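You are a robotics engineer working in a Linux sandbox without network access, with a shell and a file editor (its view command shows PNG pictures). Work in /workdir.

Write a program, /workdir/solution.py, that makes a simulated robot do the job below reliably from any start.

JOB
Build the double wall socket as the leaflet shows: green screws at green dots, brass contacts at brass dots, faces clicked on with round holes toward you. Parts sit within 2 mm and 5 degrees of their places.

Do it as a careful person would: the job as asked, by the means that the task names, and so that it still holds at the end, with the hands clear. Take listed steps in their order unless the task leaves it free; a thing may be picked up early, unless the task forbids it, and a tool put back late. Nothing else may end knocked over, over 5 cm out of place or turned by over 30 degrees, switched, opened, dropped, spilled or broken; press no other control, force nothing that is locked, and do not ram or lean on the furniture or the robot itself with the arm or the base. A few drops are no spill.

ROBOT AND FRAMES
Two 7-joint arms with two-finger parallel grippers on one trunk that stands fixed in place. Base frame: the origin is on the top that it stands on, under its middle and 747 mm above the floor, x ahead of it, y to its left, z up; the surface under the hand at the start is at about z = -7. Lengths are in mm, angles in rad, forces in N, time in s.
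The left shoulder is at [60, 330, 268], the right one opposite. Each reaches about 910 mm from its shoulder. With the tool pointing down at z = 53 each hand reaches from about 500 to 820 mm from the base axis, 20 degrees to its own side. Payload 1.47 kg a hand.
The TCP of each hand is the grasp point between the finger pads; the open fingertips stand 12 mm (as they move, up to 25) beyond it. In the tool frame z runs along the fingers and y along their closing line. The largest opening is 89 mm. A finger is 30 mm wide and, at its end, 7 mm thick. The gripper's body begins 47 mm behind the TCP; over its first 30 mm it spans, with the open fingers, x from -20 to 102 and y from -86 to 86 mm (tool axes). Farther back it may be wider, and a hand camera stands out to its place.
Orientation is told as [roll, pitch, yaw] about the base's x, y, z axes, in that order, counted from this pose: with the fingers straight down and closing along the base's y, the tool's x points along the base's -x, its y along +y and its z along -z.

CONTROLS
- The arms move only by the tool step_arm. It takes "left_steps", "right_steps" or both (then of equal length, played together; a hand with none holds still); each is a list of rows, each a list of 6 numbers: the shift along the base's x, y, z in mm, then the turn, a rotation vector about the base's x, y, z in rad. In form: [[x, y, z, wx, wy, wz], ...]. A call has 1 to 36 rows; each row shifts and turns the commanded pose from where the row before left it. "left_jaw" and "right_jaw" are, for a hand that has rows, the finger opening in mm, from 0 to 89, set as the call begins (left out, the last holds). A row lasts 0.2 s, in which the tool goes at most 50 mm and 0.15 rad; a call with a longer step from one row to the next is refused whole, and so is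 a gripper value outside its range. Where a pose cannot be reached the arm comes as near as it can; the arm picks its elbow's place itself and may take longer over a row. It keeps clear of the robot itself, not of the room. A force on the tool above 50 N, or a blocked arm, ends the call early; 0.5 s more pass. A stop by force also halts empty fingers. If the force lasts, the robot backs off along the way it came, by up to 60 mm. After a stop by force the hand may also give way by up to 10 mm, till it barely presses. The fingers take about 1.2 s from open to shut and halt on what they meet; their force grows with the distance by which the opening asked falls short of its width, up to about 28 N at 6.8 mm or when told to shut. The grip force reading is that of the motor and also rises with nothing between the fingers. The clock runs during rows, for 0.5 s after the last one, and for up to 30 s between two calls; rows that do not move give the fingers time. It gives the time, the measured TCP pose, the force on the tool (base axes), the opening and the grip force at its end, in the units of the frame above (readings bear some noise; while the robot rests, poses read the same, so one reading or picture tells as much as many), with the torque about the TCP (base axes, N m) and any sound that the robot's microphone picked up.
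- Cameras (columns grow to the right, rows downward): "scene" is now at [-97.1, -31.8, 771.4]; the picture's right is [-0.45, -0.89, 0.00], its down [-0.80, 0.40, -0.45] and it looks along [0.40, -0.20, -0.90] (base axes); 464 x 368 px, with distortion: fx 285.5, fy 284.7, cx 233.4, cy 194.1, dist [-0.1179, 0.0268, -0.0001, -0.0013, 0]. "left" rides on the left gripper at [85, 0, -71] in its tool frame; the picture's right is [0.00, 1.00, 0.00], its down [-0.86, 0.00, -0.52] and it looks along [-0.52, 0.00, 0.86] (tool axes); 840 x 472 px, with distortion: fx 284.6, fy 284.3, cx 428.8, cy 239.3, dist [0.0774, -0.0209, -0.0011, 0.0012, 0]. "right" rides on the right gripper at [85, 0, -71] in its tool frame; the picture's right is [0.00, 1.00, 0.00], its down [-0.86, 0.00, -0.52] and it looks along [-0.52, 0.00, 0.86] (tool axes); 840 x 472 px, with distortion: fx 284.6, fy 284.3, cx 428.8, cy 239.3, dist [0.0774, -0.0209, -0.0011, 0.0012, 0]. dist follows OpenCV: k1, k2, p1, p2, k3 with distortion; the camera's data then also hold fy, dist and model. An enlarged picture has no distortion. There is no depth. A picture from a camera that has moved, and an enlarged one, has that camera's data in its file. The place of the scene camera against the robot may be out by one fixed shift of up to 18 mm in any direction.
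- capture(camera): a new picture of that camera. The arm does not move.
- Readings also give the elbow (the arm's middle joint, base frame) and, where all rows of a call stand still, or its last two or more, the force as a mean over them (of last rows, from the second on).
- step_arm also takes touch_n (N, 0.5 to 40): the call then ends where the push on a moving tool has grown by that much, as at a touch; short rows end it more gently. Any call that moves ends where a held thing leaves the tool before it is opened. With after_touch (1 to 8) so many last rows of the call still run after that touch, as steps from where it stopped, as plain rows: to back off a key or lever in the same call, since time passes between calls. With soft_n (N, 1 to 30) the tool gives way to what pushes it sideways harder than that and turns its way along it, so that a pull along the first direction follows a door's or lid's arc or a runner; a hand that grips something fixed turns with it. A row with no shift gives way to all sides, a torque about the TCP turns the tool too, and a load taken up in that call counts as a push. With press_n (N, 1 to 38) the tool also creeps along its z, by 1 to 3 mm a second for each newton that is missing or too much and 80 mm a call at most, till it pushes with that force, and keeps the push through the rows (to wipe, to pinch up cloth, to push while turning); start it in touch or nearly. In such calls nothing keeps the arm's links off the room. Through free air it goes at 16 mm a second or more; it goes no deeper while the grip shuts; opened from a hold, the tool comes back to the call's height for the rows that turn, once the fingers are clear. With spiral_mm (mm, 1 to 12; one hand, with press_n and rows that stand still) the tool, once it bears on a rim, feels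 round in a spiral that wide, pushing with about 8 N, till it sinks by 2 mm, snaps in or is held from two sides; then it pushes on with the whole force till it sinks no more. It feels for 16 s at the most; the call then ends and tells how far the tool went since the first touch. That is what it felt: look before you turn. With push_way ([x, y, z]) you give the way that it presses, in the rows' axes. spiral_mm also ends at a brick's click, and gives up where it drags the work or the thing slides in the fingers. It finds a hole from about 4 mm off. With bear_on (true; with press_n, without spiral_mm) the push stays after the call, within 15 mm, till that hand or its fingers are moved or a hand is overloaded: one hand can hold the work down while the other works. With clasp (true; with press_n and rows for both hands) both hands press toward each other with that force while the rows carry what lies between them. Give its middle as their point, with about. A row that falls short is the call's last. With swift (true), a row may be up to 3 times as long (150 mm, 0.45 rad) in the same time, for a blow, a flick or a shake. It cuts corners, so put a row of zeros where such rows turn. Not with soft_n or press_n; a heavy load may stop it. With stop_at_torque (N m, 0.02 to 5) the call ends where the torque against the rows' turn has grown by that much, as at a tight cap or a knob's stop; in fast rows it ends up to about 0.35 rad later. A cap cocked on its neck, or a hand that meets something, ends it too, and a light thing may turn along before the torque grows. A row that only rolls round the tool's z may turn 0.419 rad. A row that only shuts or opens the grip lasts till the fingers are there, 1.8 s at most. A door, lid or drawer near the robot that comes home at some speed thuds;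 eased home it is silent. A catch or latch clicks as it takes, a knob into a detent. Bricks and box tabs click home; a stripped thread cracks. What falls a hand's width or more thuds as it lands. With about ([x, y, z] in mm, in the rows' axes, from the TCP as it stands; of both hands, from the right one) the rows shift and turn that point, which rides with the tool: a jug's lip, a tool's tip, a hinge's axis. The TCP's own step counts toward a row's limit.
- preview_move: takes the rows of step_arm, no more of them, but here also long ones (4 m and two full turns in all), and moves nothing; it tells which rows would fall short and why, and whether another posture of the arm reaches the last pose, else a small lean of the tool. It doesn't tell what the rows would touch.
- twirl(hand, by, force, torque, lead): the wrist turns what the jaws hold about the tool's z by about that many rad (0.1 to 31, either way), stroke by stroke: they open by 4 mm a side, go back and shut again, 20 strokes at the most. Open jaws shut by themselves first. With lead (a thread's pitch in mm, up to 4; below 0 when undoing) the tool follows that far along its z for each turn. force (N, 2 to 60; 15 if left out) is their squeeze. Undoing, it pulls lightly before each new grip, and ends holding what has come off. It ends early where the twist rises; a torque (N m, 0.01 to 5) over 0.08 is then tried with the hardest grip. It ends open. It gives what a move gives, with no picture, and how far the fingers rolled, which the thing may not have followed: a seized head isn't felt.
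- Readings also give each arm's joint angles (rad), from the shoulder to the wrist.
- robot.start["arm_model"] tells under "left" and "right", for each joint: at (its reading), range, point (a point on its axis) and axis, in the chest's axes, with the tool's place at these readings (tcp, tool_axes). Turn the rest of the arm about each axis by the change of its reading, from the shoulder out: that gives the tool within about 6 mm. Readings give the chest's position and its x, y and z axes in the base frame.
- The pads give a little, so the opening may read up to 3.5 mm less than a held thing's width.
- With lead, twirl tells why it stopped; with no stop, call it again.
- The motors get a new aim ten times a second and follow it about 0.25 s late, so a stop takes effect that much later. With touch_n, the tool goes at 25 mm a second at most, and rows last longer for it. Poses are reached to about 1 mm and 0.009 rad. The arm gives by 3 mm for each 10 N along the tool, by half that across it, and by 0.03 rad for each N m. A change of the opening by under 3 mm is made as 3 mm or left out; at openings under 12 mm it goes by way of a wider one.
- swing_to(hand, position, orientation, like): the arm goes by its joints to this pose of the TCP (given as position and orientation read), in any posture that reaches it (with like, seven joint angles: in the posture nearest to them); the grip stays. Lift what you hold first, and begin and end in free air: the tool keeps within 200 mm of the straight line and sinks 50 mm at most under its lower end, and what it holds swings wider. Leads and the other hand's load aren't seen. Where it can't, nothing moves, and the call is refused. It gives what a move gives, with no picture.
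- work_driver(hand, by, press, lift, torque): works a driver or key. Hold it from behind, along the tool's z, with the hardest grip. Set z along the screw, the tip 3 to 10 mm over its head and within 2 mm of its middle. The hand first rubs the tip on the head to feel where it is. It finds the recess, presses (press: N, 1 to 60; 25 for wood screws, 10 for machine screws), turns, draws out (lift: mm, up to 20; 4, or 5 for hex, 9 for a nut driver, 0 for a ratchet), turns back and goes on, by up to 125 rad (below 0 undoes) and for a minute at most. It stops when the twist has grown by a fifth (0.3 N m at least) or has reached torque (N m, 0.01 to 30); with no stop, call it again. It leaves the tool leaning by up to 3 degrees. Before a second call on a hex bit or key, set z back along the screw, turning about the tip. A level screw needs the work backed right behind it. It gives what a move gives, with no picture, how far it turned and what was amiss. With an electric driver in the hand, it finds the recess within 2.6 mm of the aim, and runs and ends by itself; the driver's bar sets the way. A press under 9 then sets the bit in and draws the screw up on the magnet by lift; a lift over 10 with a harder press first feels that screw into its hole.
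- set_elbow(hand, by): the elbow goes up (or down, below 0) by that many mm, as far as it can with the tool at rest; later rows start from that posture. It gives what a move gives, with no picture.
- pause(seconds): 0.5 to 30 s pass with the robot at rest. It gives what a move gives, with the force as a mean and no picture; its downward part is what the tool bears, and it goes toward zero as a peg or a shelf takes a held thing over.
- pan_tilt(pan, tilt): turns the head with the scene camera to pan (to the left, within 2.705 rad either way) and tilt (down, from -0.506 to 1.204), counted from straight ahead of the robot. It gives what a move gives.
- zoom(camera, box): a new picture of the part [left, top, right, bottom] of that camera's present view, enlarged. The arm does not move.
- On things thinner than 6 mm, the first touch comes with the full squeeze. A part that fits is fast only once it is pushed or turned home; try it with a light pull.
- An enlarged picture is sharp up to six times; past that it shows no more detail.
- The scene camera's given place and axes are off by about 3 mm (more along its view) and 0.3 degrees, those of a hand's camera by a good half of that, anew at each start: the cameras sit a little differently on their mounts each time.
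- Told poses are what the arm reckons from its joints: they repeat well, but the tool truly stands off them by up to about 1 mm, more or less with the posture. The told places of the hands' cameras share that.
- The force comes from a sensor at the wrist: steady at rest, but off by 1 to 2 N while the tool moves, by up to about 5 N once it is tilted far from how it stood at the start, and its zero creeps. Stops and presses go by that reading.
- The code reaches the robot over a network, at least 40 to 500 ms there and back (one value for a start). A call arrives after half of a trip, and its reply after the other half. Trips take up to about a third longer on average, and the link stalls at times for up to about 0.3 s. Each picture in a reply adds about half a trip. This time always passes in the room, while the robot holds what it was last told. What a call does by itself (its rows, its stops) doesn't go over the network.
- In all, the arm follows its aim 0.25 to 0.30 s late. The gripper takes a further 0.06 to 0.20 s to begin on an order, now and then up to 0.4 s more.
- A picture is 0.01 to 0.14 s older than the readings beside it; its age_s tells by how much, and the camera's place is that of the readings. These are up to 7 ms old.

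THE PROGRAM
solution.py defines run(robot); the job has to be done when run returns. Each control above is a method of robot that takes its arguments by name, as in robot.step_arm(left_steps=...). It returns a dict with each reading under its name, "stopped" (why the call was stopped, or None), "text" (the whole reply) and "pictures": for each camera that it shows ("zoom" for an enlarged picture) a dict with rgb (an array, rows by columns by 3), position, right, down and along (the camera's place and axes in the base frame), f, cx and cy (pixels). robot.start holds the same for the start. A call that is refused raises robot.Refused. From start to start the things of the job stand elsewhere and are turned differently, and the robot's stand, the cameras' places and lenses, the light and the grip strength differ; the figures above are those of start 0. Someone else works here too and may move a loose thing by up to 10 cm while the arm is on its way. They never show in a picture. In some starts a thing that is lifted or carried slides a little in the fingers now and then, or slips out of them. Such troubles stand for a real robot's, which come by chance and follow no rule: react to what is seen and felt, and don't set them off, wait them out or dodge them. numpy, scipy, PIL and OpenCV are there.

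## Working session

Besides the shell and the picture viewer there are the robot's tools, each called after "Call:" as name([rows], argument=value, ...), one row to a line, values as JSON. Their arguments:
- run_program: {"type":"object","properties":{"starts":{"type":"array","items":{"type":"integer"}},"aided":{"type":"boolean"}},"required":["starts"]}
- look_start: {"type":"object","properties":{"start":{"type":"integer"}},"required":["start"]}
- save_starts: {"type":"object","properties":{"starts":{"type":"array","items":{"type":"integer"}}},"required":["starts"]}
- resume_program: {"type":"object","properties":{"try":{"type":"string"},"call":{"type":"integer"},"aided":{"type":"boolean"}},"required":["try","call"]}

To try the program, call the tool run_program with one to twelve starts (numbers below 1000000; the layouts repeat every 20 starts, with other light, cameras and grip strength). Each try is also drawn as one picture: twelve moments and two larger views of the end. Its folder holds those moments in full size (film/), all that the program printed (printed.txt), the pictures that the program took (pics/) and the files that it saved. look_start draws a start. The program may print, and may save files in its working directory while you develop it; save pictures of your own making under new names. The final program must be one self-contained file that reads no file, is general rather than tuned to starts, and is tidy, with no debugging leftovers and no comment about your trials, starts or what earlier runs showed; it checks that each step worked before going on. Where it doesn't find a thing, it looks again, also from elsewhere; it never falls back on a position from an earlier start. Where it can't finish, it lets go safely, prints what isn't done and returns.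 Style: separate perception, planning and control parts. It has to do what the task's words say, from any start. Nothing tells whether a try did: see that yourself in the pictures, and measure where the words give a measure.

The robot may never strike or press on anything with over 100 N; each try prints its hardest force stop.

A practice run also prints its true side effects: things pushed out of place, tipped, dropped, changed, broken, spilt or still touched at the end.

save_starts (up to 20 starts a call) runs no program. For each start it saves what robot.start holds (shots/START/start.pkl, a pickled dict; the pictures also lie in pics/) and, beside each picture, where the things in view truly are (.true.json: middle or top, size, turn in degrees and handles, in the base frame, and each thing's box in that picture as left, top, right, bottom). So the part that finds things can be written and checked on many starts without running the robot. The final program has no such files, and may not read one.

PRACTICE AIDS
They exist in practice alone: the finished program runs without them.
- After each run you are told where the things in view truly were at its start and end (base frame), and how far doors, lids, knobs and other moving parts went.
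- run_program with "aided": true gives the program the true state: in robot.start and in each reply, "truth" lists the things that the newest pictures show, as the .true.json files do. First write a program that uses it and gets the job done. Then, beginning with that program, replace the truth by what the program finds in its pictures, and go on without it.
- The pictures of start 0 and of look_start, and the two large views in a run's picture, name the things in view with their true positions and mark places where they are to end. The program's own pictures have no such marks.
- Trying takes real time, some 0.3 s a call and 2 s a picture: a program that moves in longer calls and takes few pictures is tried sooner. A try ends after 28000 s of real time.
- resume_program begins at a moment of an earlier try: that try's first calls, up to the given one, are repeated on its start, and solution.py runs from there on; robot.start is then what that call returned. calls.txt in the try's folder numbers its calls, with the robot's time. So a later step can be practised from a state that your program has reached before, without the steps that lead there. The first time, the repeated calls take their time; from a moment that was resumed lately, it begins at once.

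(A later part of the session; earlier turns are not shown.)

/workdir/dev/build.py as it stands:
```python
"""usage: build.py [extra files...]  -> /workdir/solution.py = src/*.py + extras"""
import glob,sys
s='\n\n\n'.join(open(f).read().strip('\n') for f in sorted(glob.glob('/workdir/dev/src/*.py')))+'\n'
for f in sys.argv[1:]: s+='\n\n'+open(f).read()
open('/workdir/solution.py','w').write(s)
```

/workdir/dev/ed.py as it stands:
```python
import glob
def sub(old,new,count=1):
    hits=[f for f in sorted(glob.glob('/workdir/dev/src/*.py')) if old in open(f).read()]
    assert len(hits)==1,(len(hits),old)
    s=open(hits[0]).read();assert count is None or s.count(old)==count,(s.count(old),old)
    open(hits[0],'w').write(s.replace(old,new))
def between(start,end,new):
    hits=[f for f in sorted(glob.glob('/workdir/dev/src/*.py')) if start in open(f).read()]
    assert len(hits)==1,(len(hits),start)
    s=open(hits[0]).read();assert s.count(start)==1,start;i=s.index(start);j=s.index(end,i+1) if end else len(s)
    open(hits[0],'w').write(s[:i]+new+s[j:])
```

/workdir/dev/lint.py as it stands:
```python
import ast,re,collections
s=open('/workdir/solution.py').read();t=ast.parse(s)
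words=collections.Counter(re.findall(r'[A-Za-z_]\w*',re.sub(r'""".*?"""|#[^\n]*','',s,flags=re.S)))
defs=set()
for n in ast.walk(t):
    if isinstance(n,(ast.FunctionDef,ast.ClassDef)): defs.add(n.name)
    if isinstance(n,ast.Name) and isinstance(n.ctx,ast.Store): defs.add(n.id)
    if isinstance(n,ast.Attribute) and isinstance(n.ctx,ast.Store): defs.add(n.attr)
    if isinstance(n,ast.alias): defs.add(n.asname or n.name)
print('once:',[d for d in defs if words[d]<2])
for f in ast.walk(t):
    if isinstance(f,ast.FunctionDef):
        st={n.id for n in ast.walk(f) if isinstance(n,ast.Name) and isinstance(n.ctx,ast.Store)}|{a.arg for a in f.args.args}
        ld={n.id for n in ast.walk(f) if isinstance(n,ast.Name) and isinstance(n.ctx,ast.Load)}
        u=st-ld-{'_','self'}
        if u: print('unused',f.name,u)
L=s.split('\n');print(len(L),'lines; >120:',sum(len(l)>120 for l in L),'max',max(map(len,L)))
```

Call:
run_program(starts=[140,141,142,143,144,145,146,147,148,149])

```text
start 140: the program ran to its end; ended at 861 s after 461 calls; force stops 0; side effects: none; picture: runs/043_start140/film.png
truly, at the start (base frame, mm): socket bracket middle [331.0, -28.0, 9.0], turned -36.0 degrees; socket back middle [435.0, 137.0, 7.0], turned -6.0 degrees; brass contact middle [217.0, -330.0, 14.0], turned -10.0 degrees; tinned contact middle [206.0, -389.0, 14.0], turned -10.0 degrees; socket bracket middle [264.0, 107.0, 9.0], turned -176.0 degrees; socket back middle [112.0, -144.0, 7.0], turned 61.0 degrees; brass contact middle [211.0, -359.0, 14.0], turned -10.0 degrees; tinned contact middle [200.0, -418.0, 14.0], turned -10.0 degrees; wall plate middle [201.0, -551.0, 21.0], turned 47.0 degrees; socket face middle [158.0, -493.0, 8.0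], turned 157.0 degrees; socket face middle [447.0, 12.0, 8.0], turned 109.0 degrees; zinc bracket middle [143.0, -639.0, 9.0], turned -79.0 degrees; leaflet middle [588.0, -275.0, 131.0], turned -101.0 degrees; zinc bracket middle [222.0, -627.0, 9.0], turned 87.0 degrees; bare zinc bracket middle [305.0, -819.0, 9.0], turned -7.0 degrees; zinc bracket middle [329.0, -742.0, 9.0], turned 178.0 degrees
truly, at the end (base frame, mm): socket bracket middle [269.0, -208.0, 21.0], turned -10.0 degrees; socket back middle [279.0, -157.0, 20.0], turned -11.0 degrees; socket bracket middle [280.0, -157.0, 21.0], turned -10.0 degrees; socket back middle [269.0, -208.0, 20.0], turned -11.0 degrees; wall plate middle [274.0, -182.0, 40.0], turned -101.0 degrees; socket face middle [269.0, -208.0, 34.0], turned -11.0 degrees; socket face middle [279.0, -157.0, 34.0], turned -11.0 degrees; zinc bracket middle [143.0, -639.0, 9.0], turned -79.0 degrees; zinc bracket middle [222.0, -627.0, 9.0], turned 87.0 degrees; zinc bracket middle [329.0, -742.0, 9.0], turned 178.0 degrees; bare zinc bracket middle [305.0, -819.0, 9.0], turned -7.0 degrees; zinc bracket middle [340.0, -602.0, 9.0], turned 19.0 degrees
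The double wall socket is built.
calls 461 views 90 real 708 cpu 65

start 141: the program ran to its end; ended at 715 s after 386 calls; force stops 0; side effects: none; picture: runs/043_start141/film.png
truly, at the start (base frame, mm): socket bracket middle [154.0, 151.0, 1.0], turned 34.0 degrees; socket back middle [422.0, -50.0, -2.0], turned 25.0 degrees; socket bracket middle [219.0, 255.0, 1.0], turned 178.0 degrees; socket back middle [459.0, 370.0, -2.0], turned -78.0 degrees; wall plate middle [307.0, -186.0, 11.0], turned -85.0 degrees; socket face middle [70.0, -225.0, 0.0], turned 151.0 degrees; socket face middle [440.0, 180.0, 0.0], turned 57.0 degrees; leaflet middle [589.0, 15.0, 123.0], turned -95.0 degrees; zinc bracket middle [365.0, -429.0, 1.0], turned 10.0 degrees; zinc bracket middle [244.0, -435.0, 1.0], turned 78.0 degrees
truly, at the end (base frame, mm): socket back middle [248.0, 5.0, 12.0], turned -4.0 degrees; socket back middle [252.0, 57.0, 12.0], turned -5.0 degrees; wall plate middle [250.0, 31.0, 32.0], turned -95.0 degrees; socket face middle [248.0, 5.0, 26.0], turned -5.0 degrees; socket face middle [252.0, 57.0, 26.0], turned -5.0 degrees; zinc bracket middle [336.0, -678.0, 1.0], turned -10.0 degrees; zinc bracket middle [323.0, -852.0, 1.0], turned 170.0 degrees; bare zinc bracket middle [347.0, -598.0, 1.0], turned -1.0 degrees
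Setback: the right hand finds no way to a bracket.
Setback: the right hand finds no way to a bracket.
The double wall socket is built.
calls 386 views 76 real 572 cpu 44

start 142: the program ran to its end; ended at 790 s after 402 calls; force stops 0; side effects: none; picture: runs/043_start142/film.png
truly, at the start (base frame, mm): socket bracket middle [194.0, 91.0, 0.0], turned -29.0 degrees; socket back middle [429.0, -163.0, -2.0], turned 173.0 degrees; socket bracket middle [385.0, 123.0, 0.0], turned 159.0 degrees; socket back middle [430.0, -30.0, -2.0], turned 74.0 degrees; tinned contact middle [225.0, -273.0, 5.0], turned -11.0 degrees; wall plate middle [144.0, -171.0, -7.0], turned 74.0 degrees; socket face middle [186.0, -365.0, -1.0], turned -32.0 degrees; socket face middle [172.0, 5.0, -1.0], turned 51.0 degrees; leaflet middle [588.0, -214.0, 123.0], turned -102.0 degrees; zinc bracket middle [361.0, -509.0, 0.0], turned 3.0 degrees; zinc bracket middle [241.0, -501.0, 0.0], turned 71.0 degrees; zinc bracket middle [349.0, -599.0, 0.0], turned 177.0 degrees
truly, at the end (base frame, mm): socket back middle [308.0, -14.0, 12.0], turned -12.0 degrees; socket bracket middle [308.0, -13.0, 12.0], turned -11.0 degrees; socket back middle [296.0, -65.0, 12.0], turned -11.0 degrees; wall plate middle [302.0, -40.0, 32.0], turned -102.0 degrees; socket face middle [296.0, -65.0, 26.0], turned -11.0 degrees; socket face middle [308.0, -14.0, 26.0], turned -12.0 degrees; zinc bracket middle [303.0, -753.0, 0.0], turned -17.0 degrees; bare zinc bracket middle [323.0, -675.0, 0.0], turned -8.0 degrees; zinc bracket middle [161.0, -490.0, 0.0], turned -95.0 degrees; zinc bracket middle [241.0, -501.0, 0.0], turned 71.0 degrees; zinc bracket middle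 [349.0, -599.0, 0.0], turned 177.0 degrees
Setback: the left hand finds no way to a tinned contact.
The double wall socket is built.
calls 402 views 82 real 633 cpu 45

start 143: the program ran to its end; ended at 849 s after 509 calls; force stops 0; side effects: none; picture: runs/043_start143/film.png
truly, at the start (base frame, mm): socket bracket middle [275.0, 214.0, 9.0], turned 23.0 degrees; socket back middle [208.0, 402.0, 7.0], turned -105.0 degrees; brass contact middle [299.0, -109.0, 14.0], turned 12.0 degrees; tinned contact middle [311.0, -168.0, 14.0], turned 12.0 degrees; socket bracket middle [239.0, 324.0, 9.0], turned -168.0 degrees; socket back middle [161.0, 117.0, 7.0], turned -73.0 degrees; brass contact middle [305.0, -139.0, 14.0], turned 12.0 degrees; tinned contact middle [317.0, -198.0, 14.0], turned 12.0 degrees; wall plate middle [229.0, -414.0, 21.0], turned 49.0 degrees; socket face middle [141.0, -402.0, 8.0], turned -156.0 degrees; socket face middle [367.0, 458.0, 8.0], turned 92.0 degrees; leaflet middle [522.0, 183.0, 131.0], turned -97.0 degrees; zinc bracket middle [534.0, -362.0, 9.0], turned 26.0 degrees; zinc bracket middle [294.0, -407.0, 9.0], turned 121.0 degrees
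truly, at the end (base frame, mm): socket bracket middle [293.0, 74.0, 21.0], turned 11.0 degrees; socket back middle [302.0, 23.0, 20.0], turned 11.0 degrees; brass contact middle [291.0, 80.0, 25.0], turned 11.0 degrees; tinned contact middle [293.0, 69.0, 25.0], turned 11.0 degrees; socket bracket middle [302.0, 23.0, 21.0], turned 11.0 degrees; brass contact middle [301.0, 29.0, 25.0], turned 11.0 degrees; tinned contact middle [304.0, 18.0, 25.0], turned 11.0 degrees; wall plate middle [297.0, 49.0, 40.0], turned 101.0 degrees; socket face middle [302.0, 23.0, 34.0], turned 11.0 degrees; socket face middle [293.0, 74.0, 34.0], turned 11.0 degrees
Setback: the right hand finds no way to a bracket.
Setback: the left hand finds no way to a face.
Setback: the right hand finds no way to a face.
Setback: stopped in row 21 (right hand): the held thing left the tool; the commanded pose is now the measured one.
The double wall socket is built.
calls 509 views 109 real 731 cpu 90

start 144: the program ran to its end; ended at 734 s after 396 calls; force stops 0; side effects: none; picture: runs/043_start144/film.png
truly, at the start (base frame, mm): socket bracket middle [467.0, 386.0, 8.0], turned -14.0 degrees; socket back middle [494.0, 260.0, 6.0], turned -87.0 degrees; brass contact middle [308.0, 145.0, 13.0], turned -14.0 degrees; tinned contact middle [293.0, 87.0, 13.0], turned -14.0 degrees; socket bracket middle [353.0, 449.0, 8.0], turned 143.0 degrees; socket back middle [606.0, 521.0, 6.0], turned 79.0 degrees; brass contact middle [301.0, 116.0, 13.0], turned -14.0 degrees; tinned contact middle [286.0, 58.0, 13.0], turned -14.0 degrees; wall plate middle [189.0, -48.0, 12.0], turned 125.0 degrees; socket face middle [252.0, -58.0, 7.0], turned 89.0 degrees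; leaflet middle [667.0, 210.0, 131.0], turned -101.0 degrees; zinc bracket middle [410.0, -185.0, 8.0], turned 0.0 degrees; zinc bracket middle [290.0, -170.0, 8.0], turned 68.0 degrees; zinc bracket middle [392.0, -274.0, 8.0], turned 174.0 degrees; zinc bracket middle [211.0, -155.0, 8.0], turned -98.0 degrees
truly, at the end (base frame, mm): socket bracket middle [369.0, 263.0, 20.0], turned -14.0 degrees; socket back middle [368.0, 263.0, 20.0], turned -15.0 degrees; brass contact middle [384.0, 318.0, 25.0], turned -15.0 degrees; tinned contact middle [367.0, 258.0, 25.0], turned -15.0 degrees; socket bracket middle [383.0, 313.0, 20.0], turned -14.0 degrees; socket back middle [382.0, 313.0, 20.0], turned -15.0 degrees; brass contact middle [369.0, 268.0, 25.0], turned -15.0 degrees; wall plate middle [375.0, 288.0, 40.0], turned 74.0 degrees; socket face middle [382.0, 313.0, 34.0], turned -15.0 degrees; socket face middle [368.0, 263.0, 34.0], turned -15.0 degrees; zinc bracket middle [133.0, -785.0, 8.0], turned -112.0 degrees; bare zinc bracket middle [260.0, -751.0, 8.0], turned 157.0 degrees; zinc bracket middle [285.0, -674.0, 8.0], turned -24.0 degrees; zinc bracket middle [295.0, -594.0, 8.0], turned 160.0 degrees
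The double wall socket is built.
calls 396 views 111 real 604 cpu 48

start 145: the program ran to its end; ended at 620 s after 346 calls; force stops 0; side effects: none; picture: runs/043_start145/film.png
truly, at the start (base frame, mm): socket bracket middle [199.0, 177.0, 10.0], turned 43.0 degrees; socket back middle [382.0, 123.0, 8.0], turned -11.0 degrees; brass contact middle [249.0, -113.0, 15.0], turned 4.0 degrees; tinned contact middle [253.0, -173.0, 15.0], turned 4.0 degrees; socket bracket middle [331.0, 313.0, 10.0], turned 149.0 degrees; socket back middle [455.0, -25.0, 8.0], turned -71.0 degrees; brass contact middle [251.0, -143.0, 15.0], turned 4.0 degrees; tinned contact middle [256.0, -203.0, 15.0], turned 4.0 degrees; wall plate middle [388.0, -286.0, 12.0], turned -129.0 degrees; socket face middle [210.0, -299.0, 9.0], turned -119.0 degrees; socket face middle [503.0, 368.0, 9.0], turned 10.0 degrees; leaflet middle [596.0, 67.0, 132.0], turned -86.0 degrees; zinc bracket middle [354.0, -383.0, 10.0], turned 79.0 degrees; zinc bracket middle [474.0, -374.0, 10.0], turned 11.0 degrees
truly, at the end (base frame, mm): socket back middle [266.0, 69.0, 21.0], turned 4.0 degrees; socket bracket middle [266.0, 69.0, 22.0], turned 4.0 degrees; socket back middle [271.0, 18.0, 21.0], turned 4.0 degrees; wall plate middle [268.0, 43.0, 41.0], turned -85.0 degrees; socket face middle [271.0, 18.0, 36.0], turned 4.0 degrees; socket face middle [266.0, 69.0, 36.0], turned 4.0 degrees
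The double wall socket is built.
calls 346 views 76 real 486 cpu 25

start 146: the program ran to its end; ended at 711 s after 363 calls; force stops 0; side effects: none; picture: runs/043_start146/film.png
truly, at the start (base frame, mm): socket bracket middle [209.0, 87.0, 4.0], turned 13.0 degrees; socket back middle [397.0, 279.0, 2.0], turned -27.0 degrees; brass contact middle [302.0, -248.0, 9.0], turned 3.0 degrees; tinned contact middle [305.0, -308.0, 9.0], turned 3.0 degrees; socket bracket middle [376.0, 77.0, 4.0], turned -162.0 degrees; socket back middle [400.0, 166.0, 2.0], turned -59.0 degrees; brass contact middle [304.0, -278.0, 9.0], turned 3.0 degrees; tinned contact middle [307.0, -338.0, 9.0], turned 3.0 degrees; wall plate middle [463.0, -216.0, 7.0], turned -144.0 degrees; socket face middle [317.0, -390.0, 3.0], turned 26.0 degrees; socket face middle [149.0, 231.0, 3.0], turned -133.0 degrees; zinc bracket middle [497.0, -534.0, 4.0], turned 17.0 degrees; leaflet middle [653.0, -69.0, 127.0], turned -86.0 degrees; zinc bracket middle [378.0, -555.0, 4.0], turned 85.0 degrees; zinc bracket middle [299.0, -564.0, 4.0], turned -81.0 degrees; zinc bracket middle [507.0, -623.0, 4.0], turned -169.0 degrees
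truly, at the end (base frame, mm): socket bracket middle [323.0, -66.0, 16.0], turned 3.0 degrees; socket back middle [327.0, -118.0, 16.0], turned 3.0 degrees; brass contact middle [326.0, -113.0, 21.0], turned 3.0 degrees; tinned contact middle [322.0, -71.0, 21.0], turned 3.0 degrees; socket bracket middle [326.0, -118.0, 16.0], turned 3.0 degrees; socket back middle [322.0, -66.0, 16.0], turned 3.0 degrees; brass contact middle [322.0, -61.0, 21.0], turned 3.0 degrees; tinned contact middle [327.0, -124.0, 21.0], turned 3.0 degrees; wall plate middle [325.0, -93.0, 35.0], turned -87.0 degrees; socket face middle [322.0, -66.0, 30.0], turned 3.0 degrees; socket face middle [327.0, -118.0, 30.0], turned 3.0 degrees; zinc bracket middle [299.0, -564.0, 4.0], turned -81.0 degrees
Setback: stopped in row 4 (left hand): the held thing left the tool; the commanded pose is now the measured one.
The double wall socket is built.
calls 363 views 79 real 534 cpu 26

start 147: the program ran to its end; ended at 696 s after 411 calls; force stops 0; side effects: none; picture: runs/043_start147/film.png
truly, at the start (base frame, mm): socket bracket middle [229.0, 111.0, 9.0], turned 25.0 degrees; socket back middle [445.0, -130.0, 7.0], turned 178.0 degrees; socket bracket middle [220.0, 190.0, 9.0], turned 173.0 degrees; socket back middle [485.0, 177.0, 7.0], turned 135.0 degrees; wall plate middle [275.0, -415.0, 18.0], turned -158.0 degrees; socket face middle [252.0, -336.0, 8.0], turned -20.0 degrees; socket face middle [457.0, -20.0, 8.0], turned -140.0 degrees; leaflet middle [616.0, -102.0, 132.0], turned -100.0 degrees; zinc bracket middle [344.0, -506.0, 9.0], turned -11.0 degrees; zinc bracket middle [229.0, -468.0, 9.0], turned 57.0 degrees; zinc bracket middle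 [391.0, -588.0, 9.0], turned 180.0 degrees; zinc bracket middle [154.0, -439.0, 9.0], turned -109.0 degrees; bare zinc bracket middle [370.0, -665.0, 9.0], turned -5.0 degrees
truly, at the end (base frame, mm): socket back middle [312.0, -56.0, 20.0], turned -8.0 degrees; socket back middle [319.0, -5.0, 20.0], turned -8.0 degrees; wall plate middle [315.0, -31.0, 40.0], turned 82.0 degrees; socket face middle [312.0, -56.0, 35.0], turned -8.0 degrees; socket face middle [319.0, -5.0, 35.0], turned -8.0 degrees; zinc bracket middle [353.0, -744.0, 9.0], turned -14.0 degrees; bare zinc bracket middle [370.0, -665.0, 9.0], turned -5.0 degrees; zinc bracket middle [228.0, -468.0, 9.0], turned 57.0 degrees
Setback: stopped in row 5 (right hand): the held thing left the tool; the commanded pose is now the measured one.
Setback: stopped in row 12 (left hand): the held thing left the tool; the commanded pose is now the measured one.
Setback: stopped in row 6 (right hand): the held thing left the tool; the commanded pose is now the measured one.
The double wall socket is built.
calls 411 views 99 real 573 cpu 45

start 148: the program ran to its end; ended at 748 s after 395 calls; force stops 0; side effects: none; picture: runs/043_start148/film.png
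truly, at the start (base frame, mm): socket bracket middle [197.0, 174.0, 2.0], turned -3.0 degrees; socket back middle [390.0, 343.0, 0.0], turned 95.0 degrees; brass contact middle [229.0, -131.0, 7.0], turned -7.0 degrees; tinned contact middle [222.0, -191.0, 7.0], turned -7.0 degrees; socket bracket middle [308.0, 239.0, 2.0], turned -168.0 degrees; socket back middle [391.0, 70.0, 0.0], turned -121.0 degrees; brass contact middle [226.0, -161.0, 7.0], turned -7.0 degrees; tinned contact middle [219.0, -220.0, 7.0], turned -7.0 degrees; wall plate middle [268.0, -321.0, -5.0], turned 154.0 degrees; socket face middle [51.0, -207.0, 1.0], turned -163.0 degrees; socket face middle [148.0, 71.0, 1.0], turned -144.0 degrees; leaflet middle [564.0, 28.0, 125.0], turned -107.0 degrees; zinc bracket middle [372.0, -446.0, 2.0], turned 7.0 degrees; zinc bracket middle [257.0, -447.0, 2.0], turned 80.0 degrees
truly, at the end (base frame, mm): socket back middle [280.0, 45.0, 14.0], turned -7.0 degrees; socket bracket middle [281.0, 45.0, 14.0], turned -7.0 degrees; socket back middle [275.0, -7.0, 14.0], turned -7.0 degrees; wall plate middle [277.0, 19.0, 33.0], turned 83.0 degrees; socket face middle [275.0, -7.0, 28.0], turned -7.0 degrees; socket face middle [280.0, 45.0, 28.0], turned -7.0 degrees; zinc bracket middle [332.0, -693.0, 2.0], turned -13.0 degrees; zinc bracket middle [311.0, -866.0, 2.0], turned 167.0 degrees; bare zinc bracket middle [347.0, -614.0, 2.0], turned -4.0 degrees
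Setback: a bracket is no longer where it was.
The double wall socket is built.
calls 395 views 93 real 596 cpu 43

start 149: the program ran to its end; ended at 893 s after 412 calls; force stops 0; side effects: none; picture: runs/043_start149/film.png
truly, at the start (base frame, mm): socket bracket middle [176.0, 26.0, 7.0], turned 52.0 degrees; socket back middle [399.0, 102.0, 5.0], turned -14.0 degrees; brass contact middle [298.0, -181.0, 12.0], turned 10.0 degrees; tinned contact middle [308.0, -240.0, 12.0], turned 10.0 degrees; socket bracket middle [140.0, 207.0, 7.0], turned -158.0 degrees; socket back middle [429.0, -106.0, 5.0], turned 120.0 degrees; brass contact middle [303.0, -211.0, 12.0], turned 10.0 degrees; tinned contact middle [313.0, -270.0, 12.0], turned 10.0 degrees; wall plate middle [424.0, -174.0, 18.0], turned -123.0 degrees; socket face middle [263.0, -383.0, 6.0], turned -100.0 degrees; socket face middle [424.0, 2.0, 6.0], turned -19.0 degrees; leaflet middle [623.0, -47.0, 130.0], turned -85.0 degrees; zinc bracket middle [411.0, -476.0, 7.0], turned 92.0 degrees; zinc bracket middle [527.0, -440.0, 7.0], turned 24.0 degrees; zinc bracket middle [333.0, -495.0, 7.0], turned -74.0 degrees
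truly, at the end (base frame, mm): socket back middle [305.0, -49.0, 19.0], turned 10.0 degrees; brass contact middle [304.0, -43.0, 24.0], turned 10.0 degrees; tinned contact middle [305.0, -54.0, 24.0], turned 10.0 degrees; socket back middle [296.0, 3.0, 19.0], turned 10.0 degrees; brass contact middle [295.0, 9.0, 24.0], turned 10.0 degrees; tinned contact middle [297.0, -3.0, 24.0], turned 10.0 degrees; wall plate middle [300.0, -22.0, 39.0], turned 100.0 degrees; socket face middle [305.0, -48.0, 33.0], turned 10.0 degrees; socket face middle [296.0, 3.0, 33.0], turned 10.0 degrees
Setback: stopped in row 1 (right hand): the held thing left the tool; the commanded pose is now the measured one.
Setback: stopped in row 4 (left hand): the held thing left the tool; the commanded pose is now the measured one.
The double wall socket is built.
calls 412 views 85 real 694 cpu 70
```

```bash
cd /workdir/dev; export OMP_NUM_THREADS=1 OPENBLAS_NUM_THREADS=1; cat ends.py; python3 ends.py 043; python3 build.py; python3 lint.py; grep -n -i -E "truth|open\(|pickle|start ?[0-9]|debug|trial|todo|print\(" /workdir/solution.py | cut -c1-160; md5sum /workdir/solution.py
```

```text
from lib import *
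ims=[]
for r in sorted(glob.glob(f'/workdir/runs/{sys.argv[1]}_*')):
    o=pickle.load(open(r+'/views.pkl','rb'))
    i=max(i for i,d in enumerate(o) if sum(s is not None for n,p,s in d['things'])==7)
    for k in (i,len(o)-1):
        v=V(o[k]);J=next(p for n,p,s in o[k]['things'] if n=='jig')
        g=level_grid((-64,-64),(64,64),.5)[:,:, [1,0,2]]*[-1,-1,1]+UP*(20 if k==i else 31)
        im=look_up(v.rgb,v.project(apply(J,g)))[...,::-1].astype(np.uint8).copy();cv2.putText(im,r.split('start')[1],(3,15),0,.5,(0,255,255),1);ims.append(im)
grid(ims[0:10:2]+ims[1:10:2]+ims[10::2]+ims[11::2],5,'a.png')
once: ['run']
unused note_surroundings {'empty'}
2260 lines; >120: 0 max 120
507:        """For each trial twist: where the line points ought to lie, and how much each one counts."""
530:def fit_pose(view, shape, guess, screens=(), trials=240):
533:    Many trial poses are drawn to the nearest edges and the best supported one is kept.
542:    for share, number, most in ((1.0, trials, 260), (0.3, trials // 3, 320), (0.0, 1, 900)):
2164:                print(f"Setback: {setback}.")
2244:            print(f"Setback: {misfit}.")
2255:        print("The double wall socket is built.")
2257:        print(f"Stopped: {trouble}. Not built in: {', '.join(step.kind.name for step in builder.bench.to_do())}.")
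94b809889ce2b103b664cb5881e72ca8  /workdir/solution.py
```

View /workdir/view/a.png

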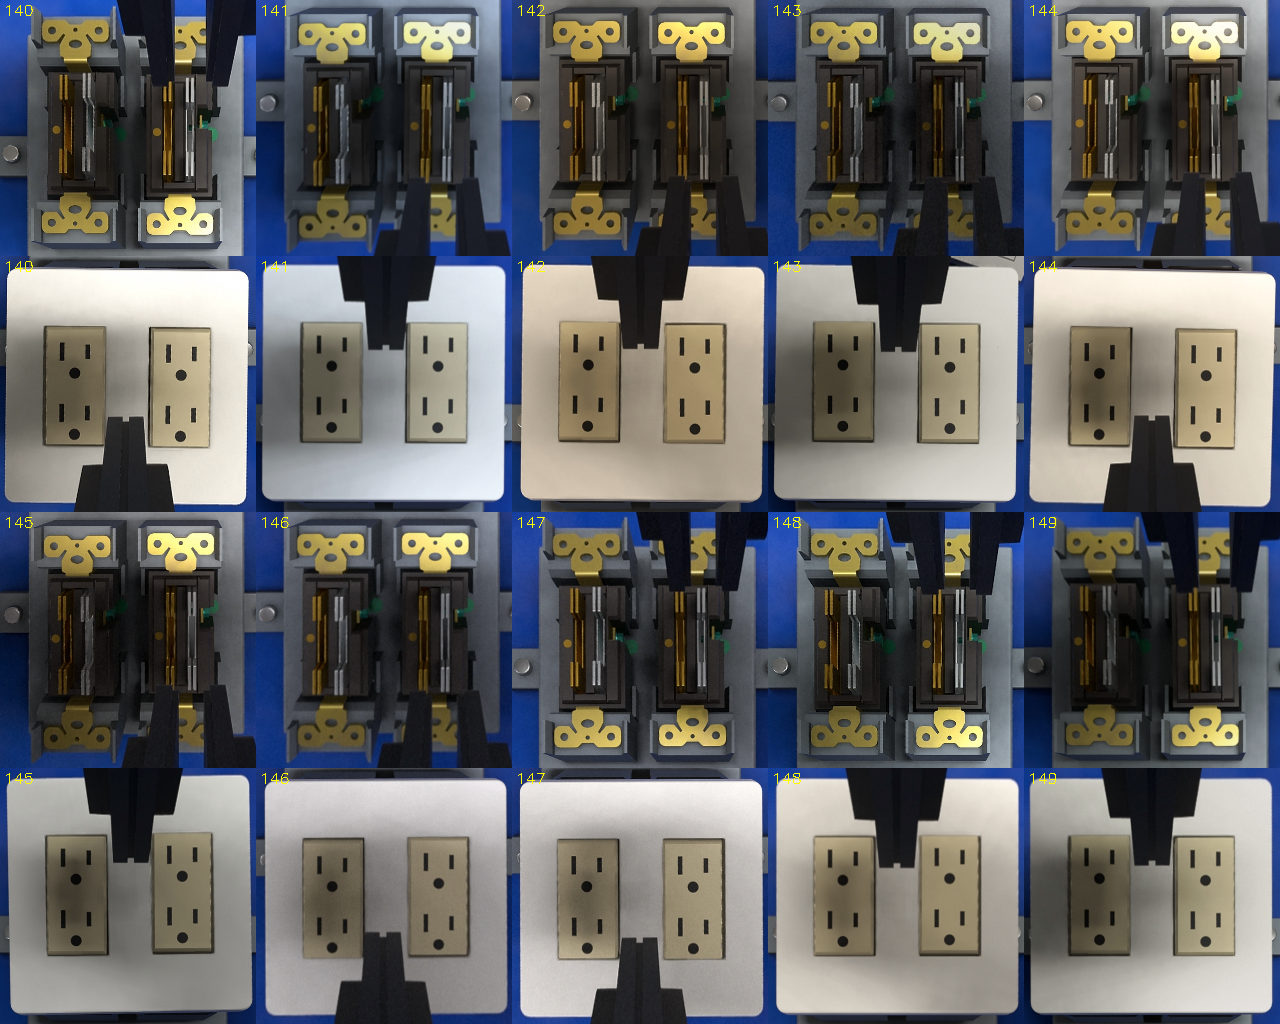

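```bash
cd /workdir/dev; cat > e.py <<'E'
from ed import *
sub("For each trial twist:","For each of these twists:")
sub("screens=(), trials=240)","screens=(), seeds=240)")
sub("Many trial poses are drawn","Many poses round the guess are drawn")
sub("((1.0, trials, 260), (0.3, trials // 3, 320)","((1.0, seeds, 260), (0.3, seeds // 3, 320)")
E
python3 e.py; python3 build.py; python3 lint.py; cp -r src src_044; md5sum /workdir/solution.py
```

```text
once: ['run']
unused note_surroundings {'empty'}
2260 lines; >120: 0 max 120
d8755e1d19edabc11748be3de1c4e01d  /workdir/solution.py
```

Call:
run_program(starts=[150,151,152,153,154,155,156,157,158,159])

```text
start 150: the program ran to its end; ended at 648 s after 390 calls; force stops 0; side effects: none; picture: runs/044_start150/film.png
truly, at the start (base frame, mm): socket bracket middle [289.0, 355.0, 9.0], turned 15.0 degrees; socket back middle [415.0, 334.0, 6.0], turned -38.0 degrees; brass contact middle [252.0, 29.0, 13.0], turned -5.0 degrees; tinned contact middle [246.0, -30.0, 13.0], turned -5.0 degrees; socket bracket middle [245.0, 461.0, 9.0], turned 173.0 degrees; socket back middle [327.0, 585.0, 6.0], turned 108.0 degrees; brass contact middle [249.0, 0.0, 13.0], turned -5.0 degrees; tinned contact middle [243.0, -60.0, 13.0], turned -5.0 degrees; wall plate middle [171.0, -188.0, 15.0], turned -130.0 degrees; socket face middle [350.0, -193.0, 8.0], turned 77.0 degrees; socket face middle [398.0, 545.0, 8.0], turned -117.0 degrees; leaflet middle [595.0, 104.0, 131.0], turned -95.0 degrees; zinc bracket middle [404.0, -281.0, 9.0], turned 9.0 degrees
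truly, at the end (base frame, mm): socket bracket middle [299.0, 207.0, 21.0], turned -5.0 degrees; socket back middle [298.0, 207.0, 20.0], turned -5.0 degrees; brass contact middle [294.0, 160.0, 25.0], turned -5.0 degrees; tinned contact middle [298.0, 201.0, 25.0], turned -5.0 degrees; socket bracket middle [294.0, 155.0, 21.0], turned -5.0 degrees; socket back middle [294.0, 155.0, 20.0], turned -5.0 degrees; brass contact middle [299.0, 212.0, 25.0], turned -5.0 degrees; tinned contact middle [294.0, 149.0, 25.0], turned -5.0 degrees; wall plate middle [295.0, 181.0, 40.0], turned -95.0 degrees; socket face middle [298.0, 207.0, 34.0], turned -5.0 degrees; socket face middle [294.0, 155.0, 34.0], turned -5.0 degrees; zinc bracket middle [355.0, -703.0, 9.0], turned 169.0 degrees; zinc bracket middle [358.0, -784.0, 9.0], turned -15.0 degrees
Setback: stopped in row 12 (left hand): the held thing left the tool; the commanded pose is now the measured one.
The double wall socket is built.

start 151: the program ran to its end; ended at 841 s after 440 calls; force stops 0; side effects: none; picture: runs/044_start151/film.png
truly, at the start (base frame, mm): socket bracket middle [152.0, 102.0, 1.0], turned 39.0 degrees; socket back middle [388.0, 333.0, -1.0], turned 137.0 degrees; brass contact middle [260.0, -194.0, 6.0], turned 3.0 degrees; tinned contact middle [264.0, -253.0, 6.0], turned 3.0 degrees; socket bracket middle [341.0, 201.0, 1.0], turned 180.0 degrees; socket back middle [375.0, 48.0, -1.0], turned 126.0 degrees; brass contact middle [262.0, -223.0, 6.0], turned 3.0 degrees; tinned contact middle [265.0, -283.0, 6.0], turned 3.0 degrees; wall plate middle [275.0, -420.0, 5.0], turned -107.0 degrees; socket face middle [359.0, -341.0, 0.0],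 turned 6.0 degrees; socket face middle [212.0, 296.0, 0.0], turned 131.0 degrees; leaflet middle [594.0, 36.0, 123.0], turned -89.0 degrees; zinc bracket middle [407.0, -463.0, 1.0], turned 28.0 degrees; zinc bracket middle [295.0, -508.0, 1.0], turned 96.0 degrees; zinc bracket middle [468.0, -567.0, 1.0], turned -169.0 degrees; zinc bracket middle [218.0, -532.0, 1.0], turned -70.0 degrees
truly, at the end (base frame, mm): socket back middle [280.0, -11.0, 12.0], turned 3.0 degrees; socket bracket middle [280.0, -11.0, 13.0], turned 4.0 degrees; socket back middle [283.0, -63.0, 12.0], turned 4.0 degrees; wall plate middle [282.0, -38.0, 32.0], turned 94.0 degrees; socket face middle [280.0, -11.0, 27.0], turned 4.0 degrees; socket face middle [283.0, -63.0, 27.0], turned 4.0 degrees; zinc bracket middle [218.0, -532.0, 1.0], turned -70.0 degrees
Setback: the right hand finds no way to a face.
Setback: the right hand finds no way to a face.
Setback: the right hand finds no way to a face.
Setback: a wall plate is no longer where it was.
The double wall socket is built.

start 152: the program ran to its end; ended at 590 s after 365 calls; force stops 0; side effects: none; picture: runs/044_start152/film.png
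truly, at the start (base frame, mm): socket bracket middle [383.0, 338.0, 4.0], turned -5.0 degrees; socket back middle [461.0, 397.0, 2.0], turned 18.0 degrees; brass contact middle [275.0, 73.0, 9.0], turned -9.0 degrees; socket bracket middle [355.0, 459.0, 4.0], turned -154.0 degrees; wall plate middle [199.0, -123.0, 9.0], turned -35.0 degrees; socket face middle [423.0, -141.0, 3.0], turned -102.0 degrees; socket face middle [291.0, 583.0, 3.0], turned -178.0 degrees; leaflet middle [658.0, 175.0, 126.0], turned -98.0 degrees; zinc bracket middle [407.0, -246.0, 4.0], turned 5.0 degrees; zinc bracket middle [273.0, -216.0, 4.0], turned 70.0 degrees; zinc bracket middle [193.0, -205.0, 4.0], turned -96.0 degrees
truly, at the end (base frame, mm): socket bracket middle [325.0, 196.0, 16.0], turned -9.0 degrees; socket back middle [332.0, 248.0, 15.0], turned -9.0 degrees; socket bracket middle [333.0, 247.0, 16.0], turned -9.0 degrees; socket back middle [324.0, 196.0, 15.0], turned -9.0 degrees; wall plate middle [327.0, 222.0, 35.0], turned -99.0 degrees; socket face middle [332.0, 248.0, 30.0], turned -9.0 degrees; socket face middle [324.0, 196.0, 30.0], turned -9.0 degrees; zinc bracket middle [187.0, -870.0, 4.0], turned -107.0 degrees; zinc bracket middle [328.0, -745.0, 4.0], turned -19.0 degrees; zinc bracket middle [331.0, -665.0, 4.0], turned 165.0 degrees; bare zinc bracket middle [311.0, -823.0, 4.0], turned 162.0 degrees
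Setback: stopped in row 4 (left hand): the held thing left the tool; the commanded pose is now the measured one.
The double wall socket is built.

start 153: the program ran to its end; ended at 900 s after 562 calls; force stops 0; side effects: none; picture: runs/044_start153/film.png
truly, at the start (base frame, mm): socket bracket middle [201.0, 334.0, 7.0], turned -9.0 degrees; socket back middle [488.0, 200.0, 5.0], turned -82.0 degrees; brass contact middle [268.0, 89.0, 12.0], turned -13.0 degrees; tinned contact middle [254.0, 31.0, 12.0], turned -13.0 degrees; socket bracket middle [340.0, 411.0, 7.0], turned -160.0 degrees; socket back middle [480.0, 289.0, 5.0], turned 15.0 degrees; brass contact middle [261.0, 60.0, 12.0], turned -13.0 degrees; tinned contact middle [248.0, 2.0, 12.0], turned -13.0 degrees; wall plate middle [318.0, -129.0, 19.0], turned -59.0 degrees; socket face middle [72.0, 123.0, 6.0], turned -129.0 degrees; socket face middle [507.0, 418.0, 6.0], turned -174.0 degrees; leaflet middle [647.0, 165.0, 130.0], turned -104.0 degrees; zinc bracket middle [404.0, -217.0, 7.0], turned 1.0 degrees; zinc bracket middle [284.0, -205.0, 7.0], turned 69.0 degrees
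truly, at the end (base frame, mm): socket bracket middle [328.0, 207.0, 19.0], turned -14.0 degrees; socket back middle [328.0, 207.0, 18.0], turned -13.0 degrees; brass contact middle [329.0, 212.0, 23.0], turned -13.0 degrees; tinned contact middle [326.0, 202.0, 23.0], turned -13.0 degrees; socket bracket middle [340.0, 259.0, 19.0], turned -13.0 degrees; socket back middle [340.0, 258.0, 18.0], turned -13.0 degrees; brass contact middle [341.0, 264.0, 23.0], turned -13.0 degrees; tinned contact middle [339.0, 253.0, 23.0], turned -14.0 degrees; wall plate middle [333.0, 233.0, 38.0], turned -104.0 degrees; socket face middle [340.0, 258.0, 33.0], turned -13.0 degrees; socket face middle [328.0, 207.0, 33.0], turned -14.0 degrees; zinc bracket middle [107.0, -844.0, 7.0], turned -111.0 degrees; zinc bracket middle [258.0, -731.0, 7.0], turned -23.0 degrees; bare zinc bracket middle [234.0, -808.0, 7.0], turned 158.0 degrees; zinc bracket middle [266.0, -651.0, 7.0], turned 161.0 degrees
Setback: the right hand finds no way to a bracket.
Setback: the right hand finds no way to a bracket.
Setback: stopped in row 4 (left hand): the held thing left the tool; the commanded pose is now the measured one.
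Setback: a brass contact is no longer where it was.
Setback: a brass contact is no longer where it was.
The double wall socket is built.

start 154: the program ran to its end; ended at 859 s after 412 calls; force stops 0; side effects: none; picture: runs/044_start154/film.png
truly, at the start (base frame, mm): socket bracket middle [176.0, 39.0, 3.0], turned 9.0 degrees; socket back middle [481.0, 73.0, 1.0], turned 136.0 degrees; brass contact middle [246.0, -226.0, 8.0], turned -10.0 degrees; tinned contact middle [235.0, -285.0, 8.0], turned -10.0 degrees; socket bracket middle [204.0, 156.0, 3.0], turned -163.0 degrees; socket back middle [436.0, -141.0, 1.0], turned -158.0 degrees; brass contact middle [241.0, -256.0, 8.0], turned -10.0 degrees; tinned contact middle [230.0, -315.0, 8.0], turned -10.0 degrees; wall plate middle [352.0, -308.0, 14.0], turned -76.0 degrees; socket face middle [102.0, -244.0, 2.0], turned -41.0 degrees; socket face middle [434.0, 292.0, 2.0], turned 95.0 degrees; leaflet middle [627.0, -49.0, 125.0], turned -103.0 degrees; zinc bracket middle [373.0, -548.0, 3.0], turned 4.0 degrees
truly, at the end (base frame, mm): socket back middle [306.0, -53.0, 14.0], turned -9.0 degrees; brass contact middle [306.0, -47.0, 19.0], turned -9.0 degrees; tinned contact middle [305.0, -58.0, 19.0], turned -9.0 degrees; socket bracket middle [298.0, -105.0, 15.0], turned -10.0 degrees; socket back middle [298.0, -105.0, 14.0], turned -9.0 degrees; brass contact middle [299.0, -99.0, 19.0], turned -9.0 degrees; tinned contact middle [296.0, -110.0, 19.0], turned -10.0 degrees; wall plate middle [301.0, -79.0, 34.0], turned -99.0 degrees; socket face middle [298.0, -105.0, 29.0], turned -9.0 degrees; socket face middle [306.0, -53.0, 29.0], turned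 -9.0 degrees; zinc bracket middle [172.0, -533.0, 3.0], turned -94.0 degrees; zinc bracket middle [252.0, -542.0, 3.0], turned 72.0 degrees; zinc bracket middle [320.0, -792.0, 3.0], turned -16.0 degrees; bare zinc bracket middle [339.0, -714.0, 3.0], turned -7.0 degrees; zinc bracket middle [362.0, -637.0, 3.0], turned 178.0 degrees
Setback: a bracket is no longer where it was.
Setback: the left hand finds no way to a tinned contact.
Setback: stopped in row 33 (left hand): the held thing left the tool; the commanded pose is now the measured one.
Setback: stopped (right hand): the held thing left the tool; the commanded pose is now the measured one.
The double wall socket is built.

start 155: the program ran to its end; ended at 702 s after 376 calls; force stops 0; side effects: none; picture: runs/044_start155/film.png
truly, at the start (base frame, mm): socket bracket middle [244.0, 313.0, 4.0], turned 31.0 degrees; socket back middle [361.0, 293.0, 2.0], turned -4.0 degrees; brass contact middle [267.0, 42.0, 9.0], turned -11.0 degrees; tinned contact middle [255.0, -17.0, 9.0], turned -11.0 degrees; socket bracket middle [337.0, 388.0, 4.0], turned 176.0 degrees; socket back middle [490.0, 364.0, 2.0], turned 8.0 degrees; brass contact middle [261.0, 13.0, 9.0], turned -11.0 degrees; wall plate middle [196.0, -148.0, 16.0], turned 29.0 degrees; socket face middle [219.0, -126.0, 3.0], turned -20.0 degrees; socket face middle [228.0, 471.0, 3.0], turned -110.0 degrees; leaflet middle [622.0, 49.0, 127.0], turned -107.0 degrees; zinc bracket middle [317.0, -223.0, 4.0], turned 7.0 degrees
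truly, at the end (base frame, mm): socket bracket middle [321.0, 163.0, 16.0], turned -11.0 degrees; socket back middle [320.0, 162.0, 16.0], turned -11.0 degrees; brass contact middle [320.0, 168.0, 21.0], turned -11.0 degrees; tinned contact middle [331.0, 208.0, 21.0], turned -12.0 degrees; socket bracket middle [332.0, 214.0, 16.0], turned -12.0 degrees; socket back middle [331.0, 214.0, 16.0], turned -12.0 degrees; brass contact middle [333.0, 219.0, 21.0], turned -12.0 degrees; wall plate middle [325.0, 188.0, 35.0], turned -102.0 degrees; socket face middle [331.0, 214.0, 30.0], turned -12.0 degrees; socket face middle [320.0, 162.0, 30.0], turned -11.0 degrees; zinc bracket middle [292.0, -697.0, 4.0], turned 163.0 degrees; zinc bracket middle [286.0, -778.0, 4.0], turned -21.0 degrees; zinc bracket middle [140.0, -896.0, 4.0], turned -109.0 degrees; bare zinc bracket middle [265.0, -855.0, 4.0], turned 160.0 degrees
The double wall socket is built.

start 156: the program ran to its end; ended at 779 s after 442 calls; force stops 0; side effects: none; picture: runs/044_start156/film.png
truly, at the start (base frame, mm): socket bracket middle [152.0, 119.0, 4.0], turned 32.0 degrees; socket back middle [222.0, 324.0, 2.0], turned -37.0 degrees; brass contact middle [266.0, -153.0, 9.0], turned 4.0 degrees; tinned contact middle [270.0, -212.0, 9.0], turned 4.0 degrees; socket bracket middle [275.0, 176.0, 4.0], turned 157.0 degrees; socket back middle [398.0, 49.0, 2.0], turned -66.0 degrees; brass contact middle [268.0, -183.0, 9.0], turned 4.0 degrees; tinned contact middle [272.0, -242.0, 9.0], turned 4.0 degrees; wall plate middle [398.0, -180.0, 15.0], turned 51.0 degrees; socket face middle [117.0, -229.0, 3.0], turned 107.0 degrees; socket face middle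 [380.0, 275.0, 3.0], turned 179.0 degrees; leaflet middle [596.0, 18.0, 127.0], turned -87.0 degrees; zinc bracket middle [465.0, -435.0, 4.0], turned 18.0 degrees; zinc bracket middle [347.0, -458.0, 4.0], turned 86.0 degrees
truly, at the end (base frame, mm): brass contact middle [283.0, 35.0, 21.0], turned 4.0 degrees; socket bracket middle [284.0, 30.0, 16.0], turned 4.0 degrees; socket back middle [284.0, 30.0, 16.0], turned 4.0 degrees; wall plate middle [285.0, 3.0, 35.0], turned 94.0 degrees; socket face middle [288.0, -22.0, 30.0], turned 4.0 degrees; socket face middle [284.0, 30.0, 30.0], turned 4.0 degrees
Setback: the right hand finds no way to a back.
Setback: the right hand finds no way to a back.
Setback: the right hand finds no way to a back.
Setback: stopped in row 4 (left hand): the held thing left the tool; the commanded pose is now the measured one.
The double wall socket is built.

start 157: the program ran to its end; ended at 607 s after 353 calls; force stops 0; side effects: none; picture: runs/044_start157/film.png
truly, at the start (base frame, mm): socket bracket middle [199.0, 53.0, 6.0], turned -14.0 degrees; socket back middle [187.0, -169.0, 3.0], turned 131.0 degrees; brass contact middle [315.0, -234.0, 10.0], turned 7.0 degrees; tinned contact middle [322.0, -293.0, 10.0], turned 7.0 degrees; socket bracket middle [257.0, 202.0, 6.0], turned -174.0 degrees; socket back middle [388.0, 94.0, 3.0], turned -77.0 degrees; brass contact middle [318.0, -264.0, 10.0], turned 7.0 degrees; tinned contact middle [326.0, -323.0, 10.0], turned 7.0 degrees; wall plate middle [464.0, -54.0, -2.0], turned -174.0 degrees; socket face middle [520.0, -435.0, 5.0], turned -3.0 degrees; socket face middle [142.0, 228.0, 5.0], turned 52.0 degrees; leaflet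 middle [656.0, -31.0, 128.0], turned -82.0 degrees; zinc bracket middle [529.0, -505.0, 6.0], turned 21.0 degrees; zinc bracket middle [412.0, -534.0, 6.0], turned 89.0 degrees; zinc bracket middle [333.0, -549.0, 6.0], turned -77.0 degrees
truly, at the end (base frame, mm): socket back middle [328.0, -102.0, 17.0], turned 7.0 degrees; socket bracket middle [322.0, -51.0, 18.0], turned 7.0 degrees; socket back middle [322.0, -50.0, 17.0], turned 7.0 degrees; wall plate middle [325.0, -77.0, 37.0], turned 97.0 degrees; socket face middle [322.0, -50.0, 31.0], turned 7.0 degrees; socket face middle [328.0, -102.0, 31.0], turned 7.0 degrees
The double wall socket is built.

start 158: the program ran to its end; ended at 887 s after 409 calls; force stops 0; side effects: none; picture: runs/044_start158/film.png
truly, at the start (base frame, mm): socket bracket middle [250.0, 67.0, 3.0], turned -23.0 degrees; socket back middle [144.0, -42.0, 1.0], turned 165.0 degrees; brass contact middle [268.0, -220.0, 8.0], turned -4.0 degrees; tinned contact middle [263.0, -280.0, 8.0], turned -4.0 degrees; socket bracket middle [398.0, 176.0, 3.0], turned -152.0 degrees; socket back middle [143.0, 244.0, 1.0], turned 140.0 degrees; brass contact middle [265.0, -250.0, 8.0], turned -4.0 degrees; tinned contact middle [261.0, -310.0, 8.0], turned -4.0 degrees; wall plate middle [441.0, 26.0, 2.0], turned 174.0 degrees; socket face middle [335.0, -418.0, 2.0], turned 102.0 degrees; socket face middle [421.0, 295.0, 2.0], turned -44.0 degrees; leaflet middle [638.0, -101.0, 125.0], turned -96.0 degrees
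truly, at the end (base frame, mm): socket bracket middle [311.0, -42.0, 15.0], turned -5.0 degrees; wall plate middle [308.0, -68.0, 34.0], turned 86.0 degrees; socket face middle [307.0, -94.0, 29.0], turned -4.0 degrees; socket face middle [311.0, -42.0, 29.0], turned -5.0 degrees; zinc bracket middle [224.0, -533.0, 3.0], turned -88.0 degrees; zinc bracket middle [304.0, -533.0, 3.0], turned 78.0 degrees
Setback: a bracket is no longer where it was.
Setback: stopped in row 4 (right hand): the held thing left the tool; the commanded pose is now the measured one.
Setback: stopped in row 6 (left hand): the held thing left the tool; the commanded pose is now the measured one.
The double wall socket is built.

start 159: the program ran to its end; ended at 618 s after 353 calls; force stops 0; side effects: none; picture: runs/044_start159/film.png
truly, at the start (base frame, mm): socket bracket middle [186.0, 13.0, 0.0], turned 8.0 degrees; socket back middle [455.0, 167.0, -2.0], turned -22.0 degrees; brass contact middle [289.0, -267.0, 5.0], turned 4.0 degrees; tinned contact middle [293.0, -327.0, 5.0], turned 4.0 degrees; socket bracket middle [397.0, 97.0, 0.0], turned -175.0 degrees; socket back middle [177.0, -152.0, -2.0], turned -17.0 degrees; brass contact middle [291.0, -297.0, 5.0], turned 4.0 degrees; tinned contact middle [295.0, -356.0, 5.0], turned 4.0 degrees; wall plate middle [437.0, -180.0, -7.0], turned -96.0 degrees; socket face middle [416.0, -452.0, -1.0], turned 170.0 degrees; socket face middle [271.0, 243.0, -1.0], turned -163.0 degrees; leaflet middle [632.0, -64.0, 123.0], turned -83.0 degrees; zinc bracket middle [369.0, -572.0, 0.0], turned 86.0 degrees; zinc bracket middle [488.0, -550.0, 0.0], turned 18.0 degrees
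truly, at the end (base frame, mm): socket back middle [307.0, -84.0, 12.0], turned 4.0 degrees; socket bracket middle [311.0, -136.0, 12.0], turned 4.0 degrees; socket back middle [311.0, -136.0, 12.0], turned 4.0 degrees; wall plate middle [309.0, -110.0, 31.0], turned 94.0 degrees; socket face middle [311.0, -136.0, 26.0], turned 4.0 degrees; socket face middle [307.0, -84.0, 26.0], turned 4.0 degrees; zinc bracket middle [289.0, -582.0, 0.0], turned -80.0 degrees
The double wall socket is built.
```

```bash
cd /workdir; md5sum solution.py; wc -l solution.py; python3 -m py_compile solution.py && echo ok; ls runs | tail -12; ls runs/044_start154; tail -20 runs/044_start154/printed.txt; grep -nE "open\(|pickle|np\.load|imwrite|\.save\(|truth" solution.py | head
```

```text
d8755e1d19edabc11748be3de1c4e01d  solution.py
2259 solution.py
ok
043_start148
043_start149
044_start150
044_start151
044_start152
044_start153
044_start154
044_start155
044_start156
044_start157
044_start158
044_start159
calls.txt
film
film.png
pics
printed.txt
solution.py
Setback: a bracket is no longer where it was.
Setback: the left hand finds no way to a tinned contact.
Setback: stopped in row 33 (left hand): the held thing left the tool; the commanded pose is now the measured one.
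Setback: stopped (right hand): the held thing left the tool; the commanded pose is now the measured one.
The double wall socket is built.
```

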